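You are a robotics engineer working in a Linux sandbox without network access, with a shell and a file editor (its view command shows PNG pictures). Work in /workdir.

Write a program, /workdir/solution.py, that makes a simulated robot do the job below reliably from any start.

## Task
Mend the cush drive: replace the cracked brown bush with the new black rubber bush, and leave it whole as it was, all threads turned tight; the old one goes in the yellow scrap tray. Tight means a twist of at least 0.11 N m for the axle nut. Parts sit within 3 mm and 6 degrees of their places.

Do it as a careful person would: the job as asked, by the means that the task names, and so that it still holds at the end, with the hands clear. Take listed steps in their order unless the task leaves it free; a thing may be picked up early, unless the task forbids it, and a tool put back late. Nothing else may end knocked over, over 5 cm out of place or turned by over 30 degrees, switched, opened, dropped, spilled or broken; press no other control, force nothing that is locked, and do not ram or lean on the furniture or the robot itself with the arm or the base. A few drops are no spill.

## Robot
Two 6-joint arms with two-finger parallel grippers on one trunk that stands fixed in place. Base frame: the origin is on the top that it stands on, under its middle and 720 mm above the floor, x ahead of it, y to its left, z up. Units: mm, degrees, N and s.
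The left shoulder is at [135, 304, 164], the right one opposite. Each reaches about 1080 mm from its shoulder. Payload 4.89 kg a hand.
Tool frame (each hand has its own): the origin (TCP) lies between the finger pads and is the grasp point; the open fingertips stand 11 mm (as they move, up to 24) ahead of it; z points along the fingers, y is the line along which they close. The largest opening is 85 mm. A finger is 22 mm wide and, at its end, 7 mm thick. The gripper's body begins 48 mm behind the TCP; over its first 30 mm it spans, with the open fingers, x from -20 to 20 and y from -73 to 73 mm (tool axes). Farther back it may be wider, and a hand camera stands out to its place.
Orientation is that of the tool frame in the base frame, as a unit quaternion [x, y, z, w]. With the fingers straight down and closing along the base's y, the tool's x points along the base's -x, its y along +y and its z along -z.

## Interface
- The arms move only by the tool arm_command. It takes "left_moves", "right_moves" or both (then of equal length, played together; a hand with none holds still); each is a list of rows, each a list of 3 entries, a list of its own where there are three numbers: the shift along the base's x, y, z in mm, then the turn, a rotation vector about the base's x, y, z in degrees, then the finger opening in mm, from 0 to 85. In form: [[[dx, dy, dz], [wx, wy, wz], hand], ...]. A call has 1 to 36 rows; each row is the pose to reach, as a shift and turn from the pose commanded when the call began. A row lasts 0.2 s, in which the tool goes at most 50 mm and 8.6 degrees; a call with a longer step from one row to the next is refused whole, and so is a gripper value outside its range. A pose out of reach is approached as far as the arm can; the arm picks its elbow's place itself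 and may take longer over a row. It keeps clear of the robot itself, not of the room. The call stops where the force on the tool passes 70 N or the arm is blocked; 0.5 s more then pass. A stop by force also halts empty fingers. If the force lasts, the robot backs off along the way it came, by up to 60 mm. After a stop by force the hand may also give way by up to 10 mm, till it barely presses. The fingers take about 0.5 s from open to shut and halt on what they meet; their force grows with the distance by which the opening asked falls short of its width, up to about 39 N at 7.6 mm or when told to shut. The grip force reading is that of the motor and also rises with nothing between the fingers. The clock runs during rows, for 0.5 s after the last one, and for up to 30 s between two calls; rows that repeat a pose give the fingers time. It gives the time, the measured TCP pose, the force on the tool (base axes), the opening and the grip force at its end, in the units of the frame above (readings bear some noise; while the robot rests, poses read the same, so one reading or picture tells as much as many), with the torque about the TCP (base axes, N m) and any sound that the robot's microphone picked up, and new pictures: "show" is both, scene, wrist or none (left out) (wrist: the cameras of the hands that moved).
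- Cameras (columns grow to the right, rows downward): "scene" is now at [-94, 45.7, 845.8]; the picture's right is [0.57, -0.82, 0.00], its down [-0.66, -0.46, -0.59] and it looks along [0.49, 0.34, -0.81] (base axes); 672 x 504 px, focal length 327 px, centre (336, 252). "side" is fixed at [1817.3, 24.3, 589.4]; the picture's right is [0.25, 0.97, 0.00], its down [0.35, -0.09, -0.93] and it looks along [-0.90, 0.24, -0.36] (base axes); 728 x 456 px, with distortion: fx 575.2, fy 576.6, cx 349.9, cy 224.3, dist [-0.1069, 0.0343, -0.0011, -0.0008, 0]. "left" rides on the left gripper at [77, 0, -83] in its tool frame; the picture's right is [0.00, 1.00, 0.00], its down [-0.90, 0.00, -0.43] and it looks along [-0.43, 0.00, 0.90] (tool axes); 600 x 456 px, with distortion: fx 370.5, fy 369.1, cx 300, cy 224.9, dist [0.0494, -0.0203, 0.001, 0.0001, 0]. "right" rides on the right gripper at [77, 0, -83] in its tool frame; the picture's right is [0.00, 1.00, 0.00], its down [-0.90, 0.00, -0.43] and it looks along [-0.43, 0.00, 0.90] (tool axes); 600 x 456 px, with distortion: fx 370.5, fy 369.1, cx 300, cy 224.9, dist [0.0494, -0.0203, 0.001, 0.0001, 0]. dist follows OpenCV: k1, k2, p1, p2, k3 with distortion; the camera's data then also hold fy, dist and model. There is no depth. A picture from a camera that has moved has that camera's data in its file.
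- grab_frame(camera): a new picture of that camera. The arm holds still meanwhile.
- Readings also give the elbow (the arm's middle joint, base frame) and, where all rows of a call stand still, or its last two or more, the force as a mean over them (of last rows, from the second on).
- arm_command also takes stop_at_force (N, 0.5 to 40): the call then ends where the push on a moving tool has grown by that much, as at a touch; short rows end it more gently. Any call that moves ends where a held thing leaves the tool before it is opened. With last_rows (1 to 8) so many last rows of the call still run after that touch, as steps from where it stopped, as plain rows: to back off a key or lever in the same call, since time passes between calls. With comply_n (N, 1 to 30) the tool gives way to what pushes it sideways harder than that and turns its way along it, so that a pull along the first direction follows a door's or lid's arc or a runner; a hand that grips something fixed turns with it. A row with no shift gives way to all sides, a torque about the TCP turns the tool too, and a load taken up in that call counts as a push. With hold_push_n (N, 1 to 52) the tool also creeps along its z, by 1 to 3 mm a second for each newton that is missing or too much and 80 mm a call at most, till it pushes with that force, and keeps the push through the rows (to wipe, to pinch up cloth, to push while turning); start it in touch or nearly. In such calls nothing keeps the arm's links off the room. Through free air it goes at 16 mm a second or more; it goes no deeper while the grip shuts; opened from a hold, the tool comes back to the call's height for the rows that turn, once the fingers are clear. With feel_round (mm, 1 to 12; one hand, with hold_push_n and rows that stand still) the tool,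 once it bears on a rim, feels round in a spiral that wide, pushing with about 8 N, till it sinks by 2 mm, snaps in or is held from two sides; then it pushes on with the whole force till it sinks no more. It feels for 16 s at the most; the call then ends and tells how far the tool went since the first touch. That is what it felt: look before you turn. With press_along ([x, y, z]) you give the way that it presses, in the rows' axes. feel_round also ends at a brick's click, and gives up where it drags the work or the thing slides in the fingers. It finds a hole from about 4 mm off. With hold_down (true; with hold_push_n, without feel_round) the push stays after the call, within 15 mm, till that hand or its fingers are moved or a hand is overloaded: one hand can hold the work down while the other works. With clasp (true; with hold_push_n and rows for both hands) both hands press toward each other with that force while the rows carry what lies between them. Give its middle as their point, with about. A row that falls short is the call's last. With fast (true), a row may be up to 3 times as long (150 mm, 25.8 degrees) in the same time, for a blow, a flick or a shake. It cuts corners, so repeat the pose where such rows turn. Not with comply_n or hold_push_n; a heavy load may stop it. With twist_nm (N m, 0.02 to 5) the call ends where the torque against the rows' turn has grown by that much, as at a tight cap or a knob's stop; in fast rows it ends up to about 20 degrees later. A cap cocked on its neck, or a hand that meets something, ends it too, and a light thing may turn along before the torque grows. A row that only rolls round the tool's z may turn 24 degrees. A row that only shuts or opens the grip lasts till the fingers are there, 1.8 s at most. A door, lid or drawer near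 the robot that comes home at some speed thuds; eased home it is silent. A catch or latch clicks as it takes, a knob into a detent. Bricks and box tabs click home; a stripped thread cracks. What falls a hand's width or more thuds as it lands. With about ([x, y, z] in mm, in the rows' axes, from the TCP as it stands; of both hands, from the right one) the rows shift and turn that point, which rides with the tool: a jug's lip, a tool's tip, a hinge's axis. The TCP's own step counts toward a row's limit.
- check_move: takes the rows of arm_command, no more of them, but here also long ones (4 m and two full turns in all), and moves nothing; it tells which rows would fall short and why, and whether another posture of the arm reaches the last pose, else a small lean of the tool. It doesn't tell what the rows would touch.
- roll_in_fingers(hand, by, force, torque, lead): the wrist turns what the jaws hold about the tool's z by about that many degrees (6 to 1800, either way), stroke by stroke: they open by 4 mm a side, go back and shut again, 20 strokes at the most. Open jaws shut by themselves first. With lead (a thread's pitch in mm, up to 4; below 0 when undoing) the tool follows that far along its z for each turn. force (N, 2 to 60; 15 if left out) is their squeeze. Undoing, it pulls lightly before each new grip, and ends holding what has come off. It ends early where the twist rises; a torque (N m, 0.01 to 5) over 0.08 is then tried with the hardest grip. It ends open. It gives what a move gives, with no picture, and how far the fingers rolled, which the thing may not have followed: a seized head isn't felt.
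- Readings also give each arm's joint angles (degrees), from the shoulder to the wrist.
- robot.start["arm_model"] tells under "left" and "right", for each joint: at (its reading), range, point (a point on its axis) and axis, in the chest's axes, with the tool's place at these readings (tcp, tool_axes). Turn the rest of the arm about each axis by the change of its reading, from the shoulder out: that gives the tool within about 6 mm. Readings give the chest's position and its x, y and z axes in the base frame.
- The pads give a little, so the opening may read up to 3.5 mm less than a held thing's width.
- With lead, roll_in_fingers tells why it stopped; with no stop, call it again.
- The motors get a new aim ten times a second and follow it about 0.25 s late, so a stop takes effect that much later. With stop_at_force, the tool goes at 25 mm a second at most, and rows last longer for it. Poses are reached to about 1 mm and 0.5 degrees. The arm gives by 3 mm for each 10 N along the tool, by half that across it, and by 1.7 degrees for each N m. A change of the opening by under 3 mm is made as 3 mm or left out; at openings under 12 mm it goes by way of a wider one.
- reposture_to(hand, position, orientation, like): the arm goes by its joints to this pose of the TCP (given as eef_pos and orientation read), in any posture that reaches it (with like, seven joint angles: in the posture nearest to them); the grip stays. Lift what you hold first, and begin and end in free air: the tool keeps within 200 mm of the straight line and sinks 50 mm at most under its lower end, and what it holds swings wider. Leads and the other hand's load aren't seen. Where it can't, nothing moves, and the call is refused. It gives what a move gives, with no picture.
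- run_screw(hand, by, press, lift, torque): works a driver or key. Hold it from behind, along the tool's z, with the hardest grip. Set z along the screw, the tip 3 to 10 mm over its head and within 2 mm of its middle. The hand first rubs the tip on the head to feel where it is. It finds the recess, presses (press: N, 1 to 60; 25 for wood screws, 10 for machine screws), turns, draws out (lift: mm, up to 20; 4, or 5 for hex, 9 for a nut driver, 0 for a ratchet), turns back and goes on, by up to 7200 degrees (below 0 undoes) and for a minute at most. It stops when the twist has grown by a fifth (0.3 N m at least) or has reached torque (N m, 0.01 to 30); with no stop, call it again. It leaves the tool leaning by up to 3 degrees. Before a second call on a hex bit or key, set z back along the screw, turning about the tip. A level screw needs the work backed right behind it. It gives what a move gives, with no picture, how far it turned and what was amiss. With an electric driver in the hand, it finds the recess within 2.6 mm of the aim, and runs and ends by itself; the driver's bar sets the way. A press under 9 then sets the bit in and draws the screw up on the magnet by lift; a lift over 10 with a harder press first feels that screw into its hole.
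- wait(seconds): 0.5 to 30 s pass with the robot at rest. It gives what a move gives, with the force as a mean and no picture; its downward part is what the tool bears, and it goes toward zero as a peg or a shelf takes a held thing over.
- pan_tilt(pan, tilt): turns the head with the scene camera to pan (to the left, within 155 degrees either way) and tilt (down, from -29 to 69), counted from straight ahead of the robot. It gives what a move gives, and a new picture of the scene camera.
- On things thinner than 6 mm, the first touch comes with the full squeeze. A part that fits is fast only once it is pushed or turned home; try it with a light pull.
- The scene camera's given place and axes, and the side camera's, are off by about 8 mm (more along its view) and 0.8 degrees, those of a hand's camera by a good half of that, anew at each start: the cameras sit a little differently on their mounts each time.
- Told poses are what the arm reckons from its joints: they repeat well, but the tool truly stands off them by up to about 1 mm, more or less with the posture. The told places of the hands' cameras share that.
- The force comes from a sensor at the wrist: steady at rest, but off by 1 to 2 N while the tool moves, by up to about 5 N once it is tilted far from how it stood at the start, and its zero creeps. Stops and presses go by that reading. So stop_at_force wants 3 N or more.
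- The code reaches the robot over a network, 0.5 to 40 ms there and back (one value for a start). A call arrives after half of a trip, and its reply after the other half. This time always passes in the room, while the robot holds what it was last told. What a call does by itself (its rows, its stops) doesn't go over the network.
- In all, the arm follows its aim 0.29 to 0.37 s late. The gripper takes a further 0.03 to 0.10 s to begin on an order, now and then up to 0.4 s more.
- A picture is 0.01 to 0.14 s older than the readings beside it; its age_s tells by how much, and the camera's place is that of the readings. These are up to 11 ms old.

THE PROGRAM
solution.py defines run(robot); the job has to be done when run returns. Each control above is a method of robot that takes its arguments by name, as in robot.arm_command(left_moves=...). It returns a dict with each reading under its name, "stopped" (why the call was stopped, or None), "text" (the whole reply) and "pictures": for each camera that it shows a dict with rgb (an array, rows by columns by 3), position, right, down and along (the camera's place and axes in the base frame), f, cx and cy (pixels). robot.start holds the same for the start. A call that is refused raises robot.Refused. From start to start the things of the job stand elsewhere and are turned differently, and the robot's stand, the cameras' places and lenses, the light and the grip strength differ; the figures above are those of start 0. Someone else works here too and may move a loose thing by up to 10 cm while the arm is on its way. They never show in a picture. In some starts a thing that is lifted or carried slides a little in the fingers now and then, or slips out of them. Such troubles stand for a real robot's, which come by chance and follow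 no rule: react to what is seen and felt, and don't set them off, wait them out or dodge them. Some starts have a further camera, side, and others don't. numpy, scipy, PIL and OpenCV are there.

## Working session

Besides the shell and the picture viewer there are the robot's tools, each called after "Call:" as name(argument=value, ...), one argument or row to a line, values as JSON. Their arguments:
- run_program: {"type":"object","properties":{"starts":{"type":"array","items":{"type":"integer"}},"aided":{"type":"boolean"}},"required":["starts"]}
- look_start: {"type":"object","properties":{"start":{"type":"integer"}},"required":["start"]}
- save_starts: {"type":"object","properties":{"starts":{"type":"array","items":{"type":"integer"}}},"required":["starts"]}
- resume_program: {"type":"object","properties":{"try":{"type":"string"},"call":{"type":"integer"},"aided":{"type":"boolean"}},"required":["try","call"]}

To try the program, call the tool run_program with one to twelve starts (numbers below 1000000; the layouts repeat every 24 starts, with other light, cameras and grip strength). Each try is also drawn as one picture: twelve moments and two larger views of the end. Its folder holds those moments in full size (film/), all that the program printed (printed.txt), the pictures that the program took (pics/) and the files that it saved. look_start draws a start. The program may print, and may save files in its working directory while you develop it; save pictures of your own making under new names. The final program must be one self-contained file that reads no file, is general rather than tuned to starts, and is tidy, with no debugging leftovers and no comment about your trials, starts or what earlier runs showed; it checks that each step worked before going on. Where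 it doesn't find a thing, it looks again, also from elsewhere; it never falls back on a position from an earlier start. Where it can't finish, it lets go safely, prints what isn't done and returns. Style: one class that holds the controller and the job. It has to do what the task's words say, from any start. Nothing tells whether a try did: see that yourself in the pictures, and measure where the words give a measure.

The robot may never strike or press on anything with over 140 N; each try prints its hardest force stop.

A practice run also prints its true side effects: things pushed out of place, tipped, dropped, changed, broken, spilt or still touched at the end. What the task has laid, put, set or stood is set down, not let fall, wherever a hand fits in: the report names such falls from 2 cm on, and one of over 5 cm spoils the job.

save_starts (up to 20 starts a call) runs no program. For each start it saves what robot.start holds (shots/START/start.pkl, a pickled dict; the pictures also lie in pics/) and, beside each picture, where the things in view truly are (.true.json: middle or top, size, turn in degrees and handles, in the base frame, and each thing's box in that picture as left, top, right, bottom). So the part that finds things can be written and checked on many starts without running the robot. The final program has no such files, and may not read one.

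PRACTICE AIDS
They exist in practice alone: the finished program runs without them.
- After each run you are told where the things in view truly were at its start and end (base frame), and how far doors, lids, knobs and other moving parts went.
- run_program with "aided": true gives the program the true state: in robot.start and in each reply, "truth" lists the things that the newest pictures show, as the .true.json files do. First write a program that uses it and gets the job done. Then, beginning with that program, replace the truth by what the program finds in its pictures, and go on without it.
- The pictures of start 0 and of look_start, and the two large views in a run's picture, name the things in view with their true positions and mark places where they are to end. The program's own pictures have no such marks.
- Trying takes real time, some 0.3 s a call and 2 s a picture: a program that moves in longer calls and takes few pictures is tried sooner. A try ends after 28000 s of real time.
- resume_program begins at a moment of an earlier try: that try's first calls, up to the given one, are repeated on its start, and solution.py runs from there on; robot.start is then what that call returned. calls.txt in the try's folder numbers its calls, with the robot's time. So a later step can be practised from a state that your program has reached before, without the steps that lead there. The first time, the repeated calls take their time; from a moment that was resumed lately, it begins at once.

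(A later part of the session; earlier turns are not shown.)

```bash
cd /workdir; sed -n 1,520p dev/core.py
```

```text
"""Mends the cush drive with the left arm and its hand camera.

Things are found by matching edge models of their shapes against the pictures; the camera's
mount is calibrated on the drive itself. Units are mm, degrees and N, in the base frame.
"""
from types import SimpleNamespace as Record

import cv2
import numpy as np
from scipy.spatial.transform import Rotation


def turn(x=0.0, y=0.0, z=0.0):
    return Rotation.from_rotvec([x, y, z], degrees=True).as_matrix()


def heading(vector):
    return np.degrees(np.arctan2(vector[1], vector[0]))


def wrap(angle, period=360):
    return (angle + period / 2) % period - period / 2


def tilt(axes):
    return np.degrees(np.arccos(np.clip(axes[2, 2], -1, 1)))


def apart(one, other):
    """Level distance between places."""
    return np.linalg.norm(np.asarray(one)[..., :2] - np.asarray(other)[..., :2], axis=-1)


def polar(radius, angles):
    angles = np.radians(angles)
    return np.stack([radius * np.cos(angles), radius * np.sin(angles)], -1)


def polygon(corners, per_side):
    """An outline: points along it, and its direction at each."""
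    sides = np.roll(corners, -1, 0) - corners
    shares = (np.arange(per_side) + 0.5) / per_side
    points = (corners[:, None] + shares[:, None] * sides[:, None]).reshape(-1, 2)
    return points, np.repeat(sides / np.linalg.norm(sides, axis=1)[:, None], per_side, 0)


def circle(radius):
    angles = np.linspace(0, 360, int(np.clip(4 * radius, 24, 72)), endpoint=False)
    return polar(radius, angles), polar(1, angles + 90)


def hexagon(flats):
    return polygon(polar(flats / np.sqrt(3), np.arange(30, 390, 60)), 4)


def solid(outline, low, high, at=(0, 0), drawn=True, ribs=()):
    """An outline raised between two heights. One that isn't drawn shows only its upright ribs."""
    return Record(outline=outline, low=low, high=high, at=np.array(at, float), drawn=drawn, ribs=ribs)


def mark(outline, height, at=(0, 0)):
    """An outline on a flat face."""
    return solid(outline, height - 0.01, height, at)


def raised(model, by):
    return [solid(s.outline, s.low + by, s.high + by, s.at, s.drawn, s.ribs) for s in model]


# Shapes of the loose parts, about their middles.
DIAGONALS = (45, 135, 225, 315)
PIN_CIRCLE = 40
TEETH = polygon(polar(np.tile([69.5, 76.9, 76.9, 69.5], 36),
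                      (np.arange(0, 360, 10)[:, None] + [-6.6, -3.8, -2.6, 0.2]).ravel()), 1)
SPROCKET = ([mark(TEETH, 6.7), mark(circle(29.8), 6.7)]
            + [mark(hexagon(12.7), 12, polar(PIN_CIRCLE, a)) for a in DIAGONALS])
CARRIER = SPROCKET + [solid(circle(21.9), 4, 17, drawn=False)]
NUT = [solid(circle(11.3), -6, -3.5), mark(circle(6), -6.2),
       solid(hexagon(16.6), -3.5, 5, drawn=False, ribs=polar(9.6, np.arange(30, 390, 60))),
       solid(hexagon(14.9), 5.8, 6), mark(hexagon(10.7), 6)]
WASHER = [solid(circle(15.7), -3.5, 3.5), mark(circle(7), 3.5)]
SPACER = [solid(circle(11.25), -6, 6), mark(circle(6.9), 6)]
BUSH = [solid(circle(12.9), -10, 10.6), mark(circle(6.8), 12), mark(circle(5.4), 12)]

# The whole drive, about the middle of its plate's underside.
PLATE_SIDE, PLATE_TOP, BOLT_CIRCLE = 160, 6.6, 97.5
HUB_RADIUS, HUB_TOP = 70, 46
SPROCKET_RADIUS, SPROCKET_TOP = 77, 65.7
AXLE_TOP = 109
DRIVE = (raised(CARRIER, 59)
         + [mark(circle(15.8), 96), solid(circle(11), 77, AXLE_TOP, drawn=False),
            solid(circle(HUB_RADIUS - 2), PLATE_TOP, HUB_TOP, drawn=False),
            solid(polygon(polar(PLATE_SIDE / np.sqrt(2), DIAGONALS), 40), 0, PLATE_TOP)]
         + [mark(circle(6.35), 8.4, polar(BOLT_CIRCLE, a)) for a in DIAGONALS])
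PITCH, THREAD = 1.5, 8
TRAY_FLOOR, TRAY_RIM = 4, 30

ARM_AXIS, ARM_OFFSET = np.array([60, 420]), 134    # the first joint, and the hand's offset from it
REACH = ([0, 145, 300, 400, 500], [915, 888, 826, 765, 680])    # heights, and the reach from the axis
CRUISE = 145          # height of the TCP at which the fingers pass over the axle
INSPECT = 185         # height of the TCP for pictures of the drive
SURVEY = 400          # height of the TCP for pictures of the table
VANTAGES = (((430, 380), 0), ((720, 380), 0), ((800, 380), 160), ((560, 330), 160), ((620, 380), 80))
LEAN, LEAN_YAW = 65, -70    # the hand's attitude that stands a toppled part up
WIDE_OPEN = 85
SNUG = 0.25           # N m; the nut counts as tight from 0.11 on
ATTEMPTS = 8


class CushDriveRepair:
    """The job, the search for its parts and the control of the arm."""

    def __init__(self, robot):
        self.robot = robot
        self.reading = robot.start
        self.aim, self.aim_axes = self.tcp, self.tool_axes
        self.yaw, self.pitch = heading(self.tool_axes[:, 1]) - 90, 0.0
        self.opening = WIDE_OPEN
        picture = robot.start["pictures"]["left"]
        self.lens_place = (np.array(picture["position"]) - self.tcp) @ self.tool_axes
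        self.lens_axes = np.array([picture[k] for k in ("right", "down", "along")]) @ self.tool_axes
        self.mount = np.zeros(6)
        self.hub = self.hub_yaw = self.table = self.tray = self.held = None
        self.blocked, self.close_views, self.gripped_at = [], [], []

        def part(name, model, colour, radius, height, width, grip, seat, turns=(0,)):
            """Width is what the fingers read; grip is the TCP's height over the part's middle."""
            return Record(name=name, model=model, colour=colour, radius=radius, height=height,
                          width=width, grip=grip, seat=seat, turns=turns, socket=np.zeros(2),
                          place=None, axes=np.eye(3), spot=None, fitted=False,
                          offset=None, hang=None, askew=False)

        self.nut = part("axle nut", NUT, None, 12, 12, 16.8, 22.5, 102, np.arange(0, 60, 10))
        self.washer = part("washer", WASHER, "warm", 16, 7, 32, 21.5, 92.5)
        self.spacer = part("spacer", SPACER, None, 12, 12, 23, 20, 83)
        self.carrier = part("sprocket carrier", CARRIER, None, SPROCKET_RADIUS, 36, 44, 30.5, 59,
                            np.arange(-90, 90, 2.5))
        self.old_bush = part("cracked bush", BUSH, "warm", 13, 24, 26, 27.5, 44)
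        self.new_bush = part("new bush", BUSH, "dark", 13, 24, 26, 27.5, 44)
        self.stack = [self.carrier, self.spacer, self.washer, self.nut]
        self.parts = self.stack + [self.old_bush, self.new_bush]

    # ------------------------------------------------------------------ the job

    def run(self):
        steps = [("find the drive, the tray and the new bush", self.survey)]
        steps += [(f"take off the {p.name}", lambda p=p: self.take_off(p)) for p in self.stack[::-1]]
        steps += [("put the cracked bush in the tray", self.scrap)]
        steps += [(f"fit the {p.name}", lambda p=p: self.fit(p)) for p in [self.new_bush] + self.stack]
        for done, (_, step) in enumerate(steps):
            try:
                step()
            except (RuntimeError, self.robot.Refused) as trouble:
                print(f"Stopped: {trouble}. Not done: " + "; ".join(s[0] for s in steps[done:]) + ".")
                break
        else:
            print("The cush drive is mended and the axle nut is tight.")
        self.withdraw()

    def survey(self):
        """Finds the drive and what is around it, and plans where the parts are laid aside."""
        self.clear_right_hand()
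        self.move([*self.aim[:2], max(self.aim[2], SURVEY)])
        views = []
        for vantage, yaw in VANTAGES:
            views.append(self.look(vantage, SURVEY, yaw))
            if len(views) > 1 and any(self.calibrate(guess, views) for guess in self.sprockets(views, 0)):
                break
        else:
            raise RuntimeError("the drive isn't found")
        for part in self.stack:
            part.place, part.axes, part.fitted = self.seat_of(part), turn(z=self.hub_yaw), True
        self.map_table(views)
        self.locate_tray(views)
        self.locate(self.new_bush, views + self.close_views)
        for part in self.stack:
            part.spot = self.free_spot(part)

    def take_off(self, part):
        """Brings a part from wherever it is to stand on the table."""
        for _ in range(ATTEMPTS):
            self.locate(part)
            if self.stands_free(part) and not self.in_the_way(part):
                return
            if self.pick(part):
                self.lay_aside(part)
        raise RuntimeError(f"the {part.name} can't be laid aside")

    def scrap(self):
        bush = self.old_bush
        self.find_cracked_bush()
        for _ in range(ATTEMPTS):
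            self.locate(bush)
            if not bush.fitted:
                self.locate_tray()
                if self.in_tray(bush.place, 5):
                    return
            if self.pick(bush) and self.carry_to_tray(bush):
                self.set_down(bush, TRAY_FLOOR)
        raise RuntimeError("the cracked bush doesn't get into the tray")

    def fit(self, part):
        for _ in range(ATTEMPTS):
            self.locate(part)
            if not self.stands_free(part):
                if self.pick(part):
                    self.lay_aside(part)
                continue
            if not (self.pick(part) and self.insert(part)):
                continue
            if part is self.nut:
                home = self.screw_on()
            else:
                self.release()
                home = part is not self.new_bush or self.press_home(part)
            if self.see_fitted(part) and home and self.is_seated(part):
                return
        raise RuntimeError(f"the {part.name} doesn't go into its place")

    def withdraw(self):
        """Sets down what is still held and takes the hand clear."""
        try:
            if self.held is not None:
                self.lay_aside(self.held)
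        except (RuntimeError, self.robot.Refused) as trouble:
            print(f"While letting go: {trouble}.")
        if self.held is not None:
            self.move([*self.aim[:2], self.drop(self.held)], step=2.5, stop_at_force=4)
            self.release()
        self.move([*self.aim[:2], max(self.aim[2], SURVEY - 100)])

    # ------------------------------------------------------------------ handling

    def seat_of(self, part):
        return np.array([*(self.hub[:2] + part.socket), part.seat])

    def is_seated(self, part):
        """Spacer and washer have play on the axle, which blurs the height they are seen at."""
        slack = 3.5 if part in (self.spacer, self.washer) else 2
        square = part is not self.carrier or abs(wrap(heading(part.axes[:, 0]) - self.hub_yaw, 90)) < 4
        return part.fitted and square and part.place[2] < part.seat + slack

    def stands_free(self, part):
        return not part.fitted and part.place[2] < part.height / 2 + 1 and tilt(part.axes) < 1

    def in_the_way(self, part):
        """Whether a part stands by the spot that is kept for one still on the axle."""
        return any(apart(part.place, other.spot) < other.radius + part.radius + 12
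                   for other in self.stack if other.fitted and other.spot is not None)

    def pick(self, part):
        """Grips a part where it was last seen and draws it off its seat."""
        part.askew = tilt(part.axes) > 1
        yaw = self.seat_yaw(part) if part.fitted else self.grip_yaw(part, part.place)
        target = part.place + [0, 0, part.grip]
        if part.askew and part is not self.carrier:
            target[2] = max(part.place[2] - 6, self.support(part.place) + 1.5) + self.fingertips(part.width)
        self.travel(target, max(target[2] + 35, AXLE_TOP + 30 if apart(target, self.hub) < 100 else 0),
                    yaw, self.open_for(part))
        if apart(self.tcp, target) > 25:
            raise RuntimeError(f"the {part.name} is out of reach")
        self.gripped_at.append(part.place)
        if not self.move(target, step=4, stop_at_force=8) and self.tcp[2] > target[2] + 4:
            return False
        self.held = part
        part.offset = np.array([0, 0, self.aim[2] - part.place[2]])
        part.hang = self.tool_axes.T @ part.axes
        self.jaws(0 if part.askew else part.width - 10)
        if not self.still_held():
            return False
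        if part.fitted and part is self.nut:
            self.screw_off()
        elif part.fitted and part.model is BUSH:
            self.move(self.aim + [0, 0, 21], step=3)
        elif not self.move(self.aim + [0, 0, 8], step=2, stop_at_force=25):
            self.release()
            return False
        part.fitted = False
        return self.still_held()

    @staticmethod
    def open_for(part):
        return max(part.width, part.askew * 24) + 14

    def release(self):
        self.jaws(self.open_for(self.held))
        self.held = None

    def still_held(self):
        """Checks the width between the fingers, and notes where the part is or was lost."""
        part, width = self.held, self.reading["left_opening"]
        part.place, part.axes = self.tcp + self.tool_axes @ part.offset, self.tool_axes @ part.hang
        low, high = part.width - 2, part.width + 3.5
        if part.askew:
            low, high = 0.6 * min(part.width, part.height), self.open_for(part) - 5
        if low < width < high:
            return True
        self.release()
        return False

    @staticmethod
    def depth(part, axes):
        """How far a part's lowest point lies under its middle."""
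        lean, rise = np.hypot(*axes[:2, 2]), part.height / 2 * axes[2, 2]
        return max(min(part.radius, 45) * lean + rise, min(part.radius, part.width / 2) * lean - rise)

    def drop(self, part):
        """How far the held part reaches under the TCP."""
        return self.depth(part, part.axes) - (self.tool_axes @ part.offset)[2]

    def seat_yaw(self, part):
        """How the hand is turned at a part's seat."""
        if part is self.nut:
            low = self.roll_range(self.hub)[0]
            return low + (heading(part.axes[:, 0]) + 30 - low) % 60
        if part.model is BUSH:
            return wrap(heading(part.socket), 180)
        return wrap(self.hub_yaw, 90)

    def grip_yaw(self, part, place):
        """The turn of the hand that keeps fingers, knuckles and camera clear of other things."""
        yaws, dislikes = np.arange(-120, 166, 15), 0
        if part is self.carrier:
            yaws = [self.yaw] if self.held else heading(part.axes[:, 0]) + np.arange(0, 360, 90)
        elif 1 < tilt(part.axes) < 160 and self.held:
            yaws, dislikes = self.yaw + 180 - heading(part.axes[:, 2]) + np.array([0, 45, -45]), 0
        elif 1 < tilt(part.axes) < 160:
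            yaws, dislikes = heading(part.axes[:, 2]) + np.array([180, 0, 90, -90]), [0, 3, 12, 12]
        elif part is self.nut and not self.held:
            yaws = heading(part.axes[:, 0]) + np.arange(30, 390, 60)
        yaws = wrap(np.array(yaws) - 20) + 20
        half = self.open_for(part) / 2
        hand = np.array([[x, side * y, z] for side in (-1, 1) for xs, y, z in (
            ((-13, 0, 13), half + 10, 24), ((-15, 15), half + 24, -5), ((-22, 22), 62, -30),
            ((-22, 22), 75, -45), ((57, 77, 100), 25, -58), ((57, 77, 100), 0, -58)) for x in xs])
        hands = [place + [0, 0, part.grip] + hand @ self.attitude(yaw).T for yaw in yaws]
        clashes = [np.maximum(self.relief(points, part) - points[:, 2], 0).sum() for points in hands]
        barred = yaws != np.clip(yaws, *self.roll_range(place))
        return yaws[np.argmin(np.add(clashes, dislikes) + 0.01 * np.abs(yaws) + 1e6 * barred)]

    def carry(self, part, target, yaw):
        """Takes the held part over a place, no higher than what it passes calls for."""
        track = self.track(part, self.aim[:2], np.array(target[:2], float))
        radius = apart(track, self.hub)
        if part.model is BUSH:
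            foot = np.interp(radius, [90, 115], [64, 48])
        else:
            foot = np.interp(radius - max(part.radius, 30), [8, 28, 82, 100], [AXLE_TOP + 10, 82, 82, 48])
        way = np.c_[track, foot + self.drop(part)]
        yaws = np.linspace(self.yaw, yaw, int(abs(yaw - self.yaw) / 15) + 2)[1:]
        if radius[0] > radius[-1]:
            poses = [(way[0], y) for y in yaws] + [(place, yaw) for place in way[1:]]
        else:
            poses = [(place, self.yaw) for place in way[1:]] + [(way[-1], y) for y in yaws]
        poses = [(self.within_reach(place), np.clip(y, *self.roll_range(place, 6))) for place, y in poses]
        arrived = self.move(way[0], pitch=0, step=10) and self.play([(*pose, 0) for pose in poses])
        if not self.still_held():
            return False
        if not arrived or apart(self.tcp, target) > 8:
            raise RuntimeError(f"the hand doesn't get the {part.name} where it is to go")
        self.trim()
        return True

    def track(self, part, start, end):
        """A straight track; a bush, which rolls far if it topples, goes round the hub instead."""
        def line(*corners):
            return np.vstack([np.linspace(a, b, int(apart(a, b) / 20) + 1, endpoint=False)
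                              for a, b in zip(corners, corners[1:])] + [end])
        if part.model is not BUSH or apart(line(start, end), self.hub).min() > 90:
            return line(start, end)
        first, last = [(heading(place - self.hub[:2]) - 90) % 360 + 90 for place in (start, end)]
        bearings = np.linspace(first, last, int(abs(last - first) / 10) + 2)
        return line(start, *self.hub[:2] + polar(115, bearings), end)

    def lay_aside(self, part):
        for _ in range(3):
            leaned = turn(y=LEAN) @ turn(z=-self.yaw) @ part.axes
            rights = self.toppling(part, leaned) < self.toppling(part, part.axes) - 25
            if part.spot is None or self.relief(np.array([part.spot]), part)[0] > 0:
                part.spot = self.free_spot(part)
            rest = np.array([*(self.free_spot(part, leaning=True) if rights else part.spot), part.height / 2])
            if not self.carry(part, rest, LEAN_YAW if rights else self.grip_yaw(part, rest)):
                return
            if rights:
                self.move(self.aim, pitch=LEAN)
            if not self.still_held() or self.set_down(part, 0):
                return
            self.blocked.append(Record(place=rest, radius=part.radius))
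            part.spot = None
        raise RuntimeError(f"there is no room for the {part.name}")

    def toppling(self, part, axes):
        """How far a part is from standing; only the nut and the carrier have a top and a bottom."""
        return tilt(axes) if len(part.turns) > 1 else min(tilt(axes), 180 - tilt(axes))

    def carry_to_tray(self, bush):
        for _ in range(3):
            if not self.carry(bush, self.tray.place, self.tray.yaw):
                return False
            if self.over_tray(self.snapshot()):
                return True
            self.locate_tray()
            if not self.still_held():
                return False
        raise RuntimeError("the tray doesn't stay in one place")

    def set_down(self, part, floor):
        """Lowers the held part till it bears, and lets go unless something is in its way."""
        rest = floor + self.drop(part)
        self.move([*self.aim[:2], rest - 8], step=2.5, stop_at_force=4)
        if self.still_held():
            if self.tcp[2] > rest + 10:
                return False
            part.place[2] = floor + part.height / 2
            self.release()
        return True

    def insert(self, part):
        """Lowers the held part onto the axle or into its socket; lays it aside if it won't go."""
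        seat = self.seat_of(part)
        yaw = self.roll_range(seat)[1] if part is self.nut else self.seat_yaw(part)
        if not self.carry(part, seat, yaw):
            return False
        if part is self.carrier:
            self.square_up(part)
        rise = part.height / 2 + part.offset[2]
        entry = (HUB_TOP if part.model is BUSH else AXLE_TOP) + rise
        bottom = seat[2] + part.offset[2] + (THREAD if part is self.nut else 0)
        over = (seat - self.tool_axes @ part.offset)[:2]
        self.move([*over, entry + 10], step=10)
        force, caught = 8 if part is self.carrier else 5, False
        for felt in range(3):
            self.move([*self.aim[:2], bottom - 5], step=2.5, stop_at_force=force)
            if not self.still_held():
                return False
            if self.tcp[2] < bottom + 2.5 or caught or felt == 2:
                break
            self.play([(self.aim, self.yaw, self.pitch)] * 2, hold_push_n=10, feel_round=5)
            caught = part is self.nut and "held from two" in self.reading["text"]
        if (caught or self.tcp[2] < entry - 2) and apart(self.tcp, over) < 7:
            return True
        self.lay_aside(part)
        return False

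    def square_up(self, carrier):
        """Measures how the carrier hangs in the fingers and turns its pins over the bushes."""
        view = self.snapshot()
        guesses = [self.slide(view, CARRIER, carrier.place - [0, 0, sag], turn(z=self.hub_yaw + t), 8)
                   for sag in (0, 4, 8) for t in np.arange(-15, 16, 2.5)]
        _, place, axes = max(guesses, key=lambda guess: guess[0])
        place, axes = self.refine([view], CARRIER, place, axes, range(6))
        if self.agreement(view, CARRIER, place, axes) > 0.5:
            carrier.offset = (place - self.tcp) @ self.tool_axes
            self.move(self.aim, yaw=self.yaw - wrap(heading(axes[:, 0]) - self.hub_yaw, 90))

    def press_home(self, bush):
        """Presses on the bush with shut fingers till it snaps into its socket."""
        seat = self.seat_of(bush)
        top = seat[2] + bush.height / 2 + self.fingertips(0)
        snapped = "snap" in self.reading["text"]
        self.move([*self.aim[:2], top + 16], step=15)
        self.jaws(0)
        self.move([*seat[:2], top + 16])
        self.move([*seat[:2], top - 4], step=2.5, stop_at_force=5)
        for push in (20, 35, 50):
            self.play([(self.aim, self.yaw, self.pitch)] * 5, hold_push_n=push)
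            if snapped or "snap" in self.reading["text"]:
                return True
        return self.tcp[2] < top + 1

    def screw_off(self):
        """Undoes the gripped nut stroke by stroke till a light pull lifts it."""
        for _ in range(14):
            start, slack = self.aim, self.force[2]
            self.move(start + [0, 0, 3], step=2)
            if self.force[2] - slack > -2.5:
                return
            self.move(start)
            if self.yaw > self.roll_range()[1] - 60:
                self.regrip(-1, self.aim[2])
            self.stroke(self.roll_range()[1])
        raise RuntimeError("the axle nut doesn't come off")

    def screw_on(self):
        """Runs the held nut down its thread and tightens it; the fingers end open."""
        tight, start = False, self.nut.seat + THREAD + self.nut.grip
        if self.tcp[2] > start + 1.5:
            self.regrip(1, start)
        self.move(self.aim - [0, 0, 0.7])
        for count in range(11):
            if count:
                self.regrip(1, self.aim[2])
            if not self.stroke(self.roll_range()[0] + 12, 22 if count < 5 else 9, twist_nm=0.15):
                tight = self.snug()
                if tight:
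                    break
        self.release()
        return tight

    def snug(self):
        for _ in range(8):
            self.move(self.aim, yaw=self.yaw - 1.5)
            if self.reading["left_ft_torque"][2] > SNUG:
                return True
        return False

    def stroke(self, yaw, pace=22, **options):
        """Rolls the hand to a yaw while it follows the thread."""
        return self.move(self.aim + [0, 0, PITCH * (yaw - self.yaw) / 360], yaw=yaw, pace=pace, **options)

    def regrip(self, way, height):
        """Lets go of the nut and takes it by other flats, as far round as the wrist goes."""
        limit = self.roll_range()[way > 0]
        self.jaws(self.nut.width + 12)
        self.move([*self.hub[:2], height], pace=22,
                  yaw=self.yaw + way * 60 * np.floor(way * (limit - self.yaw) / 60 + 0.05))
        self.trim()
        self.jaws(self.nut.width - 10)

    # ------------------------------------------------------------------ finding things
```

```bash
cd /workdir; sed -n 520,860p dev/core.py
```

```text
    # ------------------------------------------------------------------ finding things

    def sprockets(self, views, foot):
        """Places that look like a dark disc with a bright middle, the likeliest first."""
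        step, found = 4, []
        radius = np.hypot(*np.mgrid[-20:21, -20:21]) * step
        middle, ring = [(m / m.sum()).astype(np.float32) for m in (radius < 24, (radius > 48) & (radius < 66))]
        for view in views:
            grid = self.grid(view.tcp, 500, step, foot or SPROCKET_TOP)
            colours, seen = self.rectify(view, grid)
            light = np.log(colours.mean(2) + 10)
            dark = cv2.filter2D(light, -1, ring)
            spread = np.sqrt(np.abs(cv2.filter2D(light ** 2, -1, ring) - dark ** 2))
            merit = (cv2.filter2D(light, -1, middle) - dark - 1.5 * spread) * (cv2.filter2D(seen * 1.0, -1, ring) > 0.9)
            peaks = (merit > 0.1) & (merit == cv2.dilate(merit, np.ones((31, 31))))
            found += zip(merit[peaks], grid[peaks])
        return self.distinct(found, 40)[:4]

    @staticmethod
    def distinct(rated, spacing):
        places = []
        for _, place in sorted(rated, key=lambda entry: -entry[0]):
            if all(apart(place, other) > spacing for other in places):
                places.append(place)
        return places

    def calibrate(self, guess, far_views):
        """Looks at the drive from three sides, and solves for its place and the camera's mount."""
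        def spot(view, near, yaws):
            _, *pose = max((self.slide(view, DRIVE, np.array([*near[:2], z]), turn(z=yaw), 25)
                            for yaw in yaws for z in (-8, 0, 8)), key=lambda match: match[0])
            pose = self.refine([view], DRIVE, *pose, (0, 1, 2, 5))
            return pose if self.agreement(view, DRIVE, *pose) > 0.6 else None

        first = self.look(guess, SURVEY - 100)
        pose = spot(first, guess, self.carrier.turns)
        if pose is None:
            return False
        place, axes = np.array([*pose[0][:2], 0]), pose[1]
        sightings = []
        self.close_views = [self.look(place, INSPECT, yaw) for yaw in (120, 0, -120)]
        for view in self.close_views + [first] + far_views:
            pose = spot(view, place, [heading(axes[:, 0])])
            if pose is not None:
                sightings.append((view, self.measure(view, DRIVE, *pose, 2)))
        if len(sightings) < 4:
            return False
        place, axes = self.adjust(sightings, place, axes, (0, 1, 5), 7, with_mount=True)
        views = [view for view, _ in sightings]
        place, axes = self.refine(views, DRIVE, place, axes, (0, 1, 5), with_mount=True)
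        self.hub, self.hub_yaw = place, heading(axes[:, 0])
        if np.median([self.agreement(view, DRIVE, place, axes) for view in views]) > 0.65:
            return True
        self.mount = np.zeros(6)
        return False

    def map_table(self, views):
        """Maps the bare table top around the drive."""
        step = 3
        grid = self.grid(self.hub, 540, step, 0)
        around = np.abs(apart(grid, self.hub) - 135) < 15
        pictures = [self.rectify(view, grid) for view in views]
        tone = np.median(np.concatenate([colours[seen & around] for colours, seen in pictures]), 0)
        bare = np.zeros(around.shape, np.uint8)
        for view, (colours, seen) in zip(views, pictures):
            light = colours.mean(2) + 1
            tint = np.abs(colours / light[..., None] - tone / tone.mean()).max(2)
            energy = cv2.dilate(view.tensor[..., 0] + view.tensor[..., 1], np.ones((3, 3)))
            edge = self.sample(energy, self.project(view, grid)) > 3 * view.noise + (0.02 * light) ** 2
            plain = seen & ~edge & (tint < 0.09) & (np.abs(np.log(light / tone.mean())) < 0.5)
            _, labels = cv2.connectedComponents(plain.astype(np.uint8), connectivity=4)
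            if (plain & around).any():
                bare[labels == np.bincount(labels[plain & around]).argmax()] = 1
        bare[self.on_plate(grid)] = 0
        _, labels, stats, _ = cv2.connectedComponentsWithStats(1 - bare)
        areas = stats[labels, cv2.CC_STAT_AREA] * step ** 2
        bare[areas < 100] = 1

        def depth(mask):
            return cv2.distanceTransform(mask.astype(np.uint8), cv2.DIST_L2, 5) * step
        self.table = Record(grid=grid, step=step, tone=tone, room=depth(bare), beyond=depth(1 - bare),
                            inland=depth(bare | (areas < 80000)))

    def unknown(self, points):
        """How far places lie outside the bare table top, the drive and the tray."""
        cells = np.round((points[..., :2] - self.table.grid[0, 0, :2]) / self.table.step).astype(int)
        cells = np.clip(cells, 0, len(self.table.grid) - 1)
        known = self.on_plate(points, 15) | self.in_tray(points, -15)
        return np.where(known, 0, self.table.beyond[cells[..., 1], cells[..., 0]])

    def headroom(self, places):
        """The TCP's height at which the hand passes whatever may stand on unknown ground."""
        if self.tray is None:
            return 0
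        around = np.asarray(places)[..., None, :2] + polar(100, np.arange(0, 360, 30))
        return min(3 * self.unknown(around).max() - 30, 300)

    def on_plate(self, points, margin=0):
        local = (points[..., :2] - self.hub[:2]) @ turn(z=self.hub_yaw)[:2, :2]
        return np.abs(local).max(-1) < PLATE_SIDE / 2 + margin

    def in_tray(self, points, margin):
        local = (points[..., :2] - self.tray.place[:2]) @ turn(z=self.tray.yaw)[:2, :2]
        return (np.abs(local) < np.array([65, 50]) - margin).all(-1)

    def support(self, points):
        """Height of what a loose thing would rest on."""
        carrier = self.carrier.place
        return np.select([apart(points, carrier) < SPROCKET_RADIUS - 3, apart(points, self.hub) < HUB_RADIUS,
                          self.on_plate(points), self.in_tray(points, 3)],
                         [carrier[2] + 6.7, HUB_TOP, PLATE_TOP, TRAY_FLOOR], 0.0)

    def relief(self, points, but, slope=1.8):
        """Height of the obstacles at some places; unknown ground is taken to rise steeply."""
        radius = apart(points, self.hub)
        heights = [slope * self.unknown(points), self.on_plate(points) * 13.0, (radius < 25) * (AXLE_TOP + 8.0),
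                   (radius < SPROCKET_RADIUS + 3) * (SPROCKET_TOP if self.carrier.fitted else HUB_TOP),
                   (self.in_tray(points, -6) & ~self.in_tray(points, 8)) * float(TRAY_RIM)]
        for other in self.parts:
            if other is not but and other.place is not None:
                heights.append((apart(points, other.place) < other.radius + 4) * (other.place[2] + other.height / 2))
        return np.max(heights, 0)

    def free_spot(self, part, leaning=False):
        """A bare spot near the drive, clear of the table's edges and of the forearm's side."""
        grid, room = self.table.grid, self.table.room
        for other in self.parts + self.blocked:
            if other is not part:
                for place in (other.place, getattr(other, "spot", None)):
                    if place is not None:
                        room = np.minimum(room, apart(grid, place) - other.radius)
        room = np.minimum(room, apart(grid, self.tray.place) - 80)
        ample = part.radius + (25 if part is self.carrier else 42)
        cost = (apart(grid, self.hub) + 12 * np.maximum(ample - room, 0)
                + 12 * np.maximum(grid[..., 1] - self.hub[1] - 20, 0) + np.maximum(grid[..., 0] - self.hub[0], 0)
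                + 5 * np.maximum(105 - self.table.inland, 0))
        if leaning:
            for along, underside in ((40, 10), (80, 10), (120, 15), (160, 30), (220, 50), (280, 50)):
                for across in (-70, -35, 0, 35, 70):
                    under = grid + turn(z=LEAN_YAW) @ [along, across, 0]
                    cost += 50 * np.maximum(self.relief(under, part, 0) - underside, 0)
        cost[(room < max(part.radius + 5, 30)) | (np.abs(apart(grid, ARM_AXIS) - 570) > 260)] = np.inf
        if np.isinf(cost.min()):
            raise RuntimeError(f"there is no room for the {part.name}")
        return grid[np.unravel_index(cost.argmin(), cost.shape)][:2]

    @staticmethod
    def yellow(colours):
        green, blue = colours[..., 1], colours[..., 2]
        return green - blue > 0.42 * (green + blue) + 5

    def over_tray(self, view):
        grid = self.grid(view.tcp, 36, 2, TRAY_FLOOR)
        colours, seen = self.rectify(view, grid)
        return self.yellow(colours[seen & (grid[..., 2] > 0)]).mean() > 0.8

    def locate_tray(self, views=()):
        """Finds the yellow tray in the given pictures, from above its last place, or from afar."""
        def pictures():
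            yield from views
            if self.tray is not None:
                yield self.look(self.tray.place, 230)
            for vantage, yaw in VANTAGES:
                yield self.look(vantage, SURVEY, yaw)

        for view in pictures():
            grid = self.grid(view.tcp, 600, 3, TRAY_RIM / 2)
            colours, seen = self.rectify(view, grid)
            _, labels, stats, _ = cv2.connectedComponentsWithStats((self.yellow(colours) & seen).astype(np.uint8))
            for label in 1 + np.argsort(-stats[1:, cv2.CC_STAT_AREA])[:3]:
                blob = labels == label
                middle, sides, angle = cv2.minAreaRect(grid[blob][:, :2].astype(np.float32))
                whole = seen[cv2.dilate(blob.astype(np.uint8), np.ones((3, 3))) > 0].mean() > 0.99
                if whole and 90 < min(sides) < 135 and 120 < max(sides) < 175 and 9 * blob.sum() > 0.7 * np.prod(sides):
                    self.tray = Record(place=np.array([*middle, 0]), yaw=wrap(angle + 90 * (sides[1] > sides[0]), 180))
                    return
        raise RuntimeError("the scrap tray isn't found")

    def find_cracked_bush(self):
        """Tells the brown bush from the black ones in the open hub."""
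        sockets = polar(PIN_CIRCLE, self.hub_yaw + np.array(DIAGONALS))
        rim = polar(9.5, np.arange(0, 360, 20))
        top = self.old_bush.seat + self.old_bush.height / 2
        for yaw in (0, 90, -90):
            view = self.look(self.hub, INSPECT, yaw)
            warmth = [self.warmth(self.colour_at(view, np.c_[self.hub[:2] + socket + rim, np.full(len(rim), top)]))
                      for socket in sockets]
            if max(warmth) > sorted(warmth)[-2] + 0.15:
                self.old_bush.socket = self.new_bush.socket = sockets[np.argmax(warmth)]
                self.old_bush.place = self.seat_of(self.old_bush)
                return
        raise RuntimeError("no brown bush is seen in the hub")

    def locate(self, part, views=()):
        """Finds a part where it should be, else around there, else anywhere on the table."""
        last = part.place
        if last is not None and last[2] > 30 and apart(last, self.seat_of(part)) < 70 and self.see_fitted(part):
            return
        part.fitted = False

        def pictures():
            yield from views
            if last is not None:
                for yaw in (0, 150, -90):
                    yield self.look(last, max(250, self.headroom(last)), yaw)
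            for vantage, yaw in VANTAGES:
                yield self.look(vantage, SURVEY, yaw)

        def guesses():
            if last is not None:
                yield last
            for view in pictures():
                yield from self.candidates(self.without_others(view, part), part)

        tried, best = [], (0.37, None, None)
        for guess in guesses():
            if all(apart(guess, other) > 6 for other in tried):
                tried.append(guess)
                best = max(best, self.see_loose(part, guess), key=lambda sighting: sighting[0])
                if best[1] is not None and best[0] > 0.55 - 0.015 * len(tried):
                    break
        if best[1] is not None:
            _, part.place, part.axes = best
        elif last is None or not self.see_fitted(part):
            raise RuntimeError(f"the {part.name} isn't found")

    def see_fitted(self, part):
        """Looks for a part on the axle or in its socket, at any height, if need be from two sides."""
        seat = self.seat_of(part)
        if part.model is BUSH:
            height, side = CRUISE, wrap(heading(part.socket) + 90, 180)
            post, reach = solid(circle(16), 0, HUB_TOP, drawn=False), 14
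        else:
            height, side = INSPECT, 0
            post, reach = solid(circle(6), 0, AXLE_TOP, drawn=False), min(AXLE_TOP + 4 - seat[2], 20)
        turns = self.hub_yaw + np.arange(-10, 11, 2.5) if part is self.carrier else part.turns
        part.fitted = False
        for yaw in (side, side - np.copysign(150, side)):
            view = self.look(seat, height, yaw)
            for rises in (np.arange(-2, 3), np.arange(3, reach)):
                poses = [(part.model + raised([post], -seat[2] - rise), seat + [0, 0, rise], turn(z=spin))
                         for rise in rises for spin in turns]
                model, place, axes = max(poses, key=lambda pose: self.agreement(view, *pose))
                place, axes = self.refine([view], model, place, axes, (2, 5) if len(turns) > 1 else (2,), (2, 1.5))
                if self.agreement(view, model, place, axes) > 0.45 and self.right_colour(view, part, place, axes):
                    part.place, part.axes, part.fitted = place, axes, True
                    if self.is_seated(part):
                        part.place[2] = seat[2]
                    return True
        return False

    def see_loose(self, part, guess):
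        """Merit and pose of a part near a place; seen from two sides unless it plainly stands there."""
        yaw = np.clip(heading(self.hub - guess), -150, 165) if apart(guess, self.hub) < 150 else 0
        height = max(CRUISE, self.rest_height(part, guess) + 110, self.headroom(guess))
        first = self.without_others(self.look(guess, height, yaw), part)
        merit, place, axes = self.match(first, part, guess, 15)
        if merit < 0.25:
            return 0.0, None, None
        if merit < 0.7 or tilt(axes) > 1 or self.rest_height(part, place) > TRAY_FLOOR:
            second = self.without_others(self.look(place, height, yaw + (70 if yaw < 60 else -70)), part)
            merit, place, axes = self.match_both([first, second], part, place)
        return merit - 0.06 * sum(apart(place, other) < 10 for other in self.gripped_at), place, axes

    def rest_height(self, part, points):
        return self.support(points) * (part is not self.carrier)

    def without_others(self, view, part):
        """A picture without the edges of the known things that a part could be mistaken for."""
        def ring(middle, radius, yaw, height):
            return [np.array([*middle[:2] + polar(radius, yaw + angle), height]) for angle in DIAGONALS]

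        drums = [(bolt, 7, 1) for bolt in ring(self.hub, BOLT_CIRCLE, self.hub_yaw, 8)]
        drums += [(self.hub + [0, 0, AXLE_TOP - 25], 7, 25)]
        drums += [(other.place, other.radius, other.height / 2) for other in self.parts
                  if other is not part and other is not self.carrier and other.place is not None]
        if part is not self.carrier:
            place, yaw = self.carrier.place, heading(self.carrier.axes[:, 0])
            drums += [(stud, 7.5, 3) for stud in ring(place, PIN_CIRCLE, yaw, place[2] + 9.5)]
            drums += [(place + [0, 0, 16], 17, 1)]
        if not self.carrier.fitted:
            drums += [(bush, 13, 5) for bush in ring(self.hub, PIN_CIRCLE, self.hub_yaw, HUB_TOP + 5)
                      if apart(bush, self.seat_of(self.old_bush)) > 10]
        keep = np.ones(view.rgb.shape[:2], np.uint8)
        for middle, radius, half in drums:
            rim = np.c_[polar(radius + 1, np.arange(0, 720, 30)), np.repeat([-half, half], 12)]
            cv2.fillConvexPoly(keep, cv2.convexHull(np.round(self.project(view, middle + rim)).astype(np.int32)), 0)
        return Record(**{**vars(view), "field": view.field * keep[..., None], "tensor": view.tensor * keep[..., None]})

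    def candidates(self, view, part):
        """The likeliest places of a part in a picture."""
        if part is self.carrier:
            return self.sprockets([view], 25)
        found = []
        cells = self.table.grid[::14, ::14].reshape(-1, 3)
        cells = cells[(self.unknown(cells) < 40) & (apart(cells, ARM_AXIS) < REACH[1][0])]
        for cell in cells[self.in_sight(view, self.project(view, np.c_[cells[:, :2], self.rest_height(part, cells)]))]:
            merit, place, _ = self.match(view, part, cell, 24)
            if merit > 0.35 and self.unknown(place) < 30:
                found.append((merit - (0 if part.place is None else apart(place, part.place) / 2000), place))
        return self.distinct(found, 15)[:3]

    def stances(self, part):
        """The ways a part may rest; it stands upright unless it has been handled."""
        spins, slants = part.turns, [(35, 45, 0), (65, 30, 0), (90, 20, 0)]
        if part is self.nut:
            slants = [(27, 45, 0), (27, 45, 30), (110, 15, 0), (180, 90, 0)]
        elif part is self.carrier:
            spins = heading(part.axes[:, 0]) + spins
            slants = [(slant, step, spin) for slant, step in ((15, 45), (30, 30)) for spin in np.arange(0, 90, 7.5)]
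        stances = [turn(z=spin) for spin in spins]
        if part.hang is not None:
            stances += [turn(z=yaw) @ turn(y=slant) @ turn(z=spin)
                        for slant, step, spin in slants for yaw in range(0, 360, step)]
        return stances

    def match(self, view, part, near, reach):
        """The best fit of a part that rests within reach of a place."""
        def floors(place, within):
            return np.unique(self.rest_height(part, place[:2] + np.vstack([[0, 0], polar(within, np.arange(0, 360, 45))])))

        fits = []
        for floor in [0] if part.hang is None else floors(near, reach):
            for axes in self.stances(part):
                fit = self.slide(view, part.model, np.array([*near[:2], floor + self.depth(part, axes)]), axes, reach)
                if fit[0] > 0.27 and floor in floors(fit[1], 8):
                    fits.append(fit)
        fits.sort(key=lambda fit: -fit[0])
        best = (0.0, None, None)
        for upright, free in ((True, (0, 1, 5) if len(part.turns) > 1 else (0, 1)), (False, (0, 1, 3, 4, 5))):
            for _, place, axes in [fit for fit in fits if (tilt(fit[2]) < 1) == upright][:3]:
                place, axes = self.refine([view], part.model, place, axes, free, (2.5, 1.5))
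                merit = self.agreement(view, part.model, place, axes) - 0.04 * (not upright)
                if merit > best[0] and self.right_colour(view, part, place, axes):
                    best = (merit, place, axes)
            if best[0] > 0.7:
                break
        return best

    def match_both(self, views, part, place):
        """The pose along the first picture's line of sight that fits two pictures best."""
```

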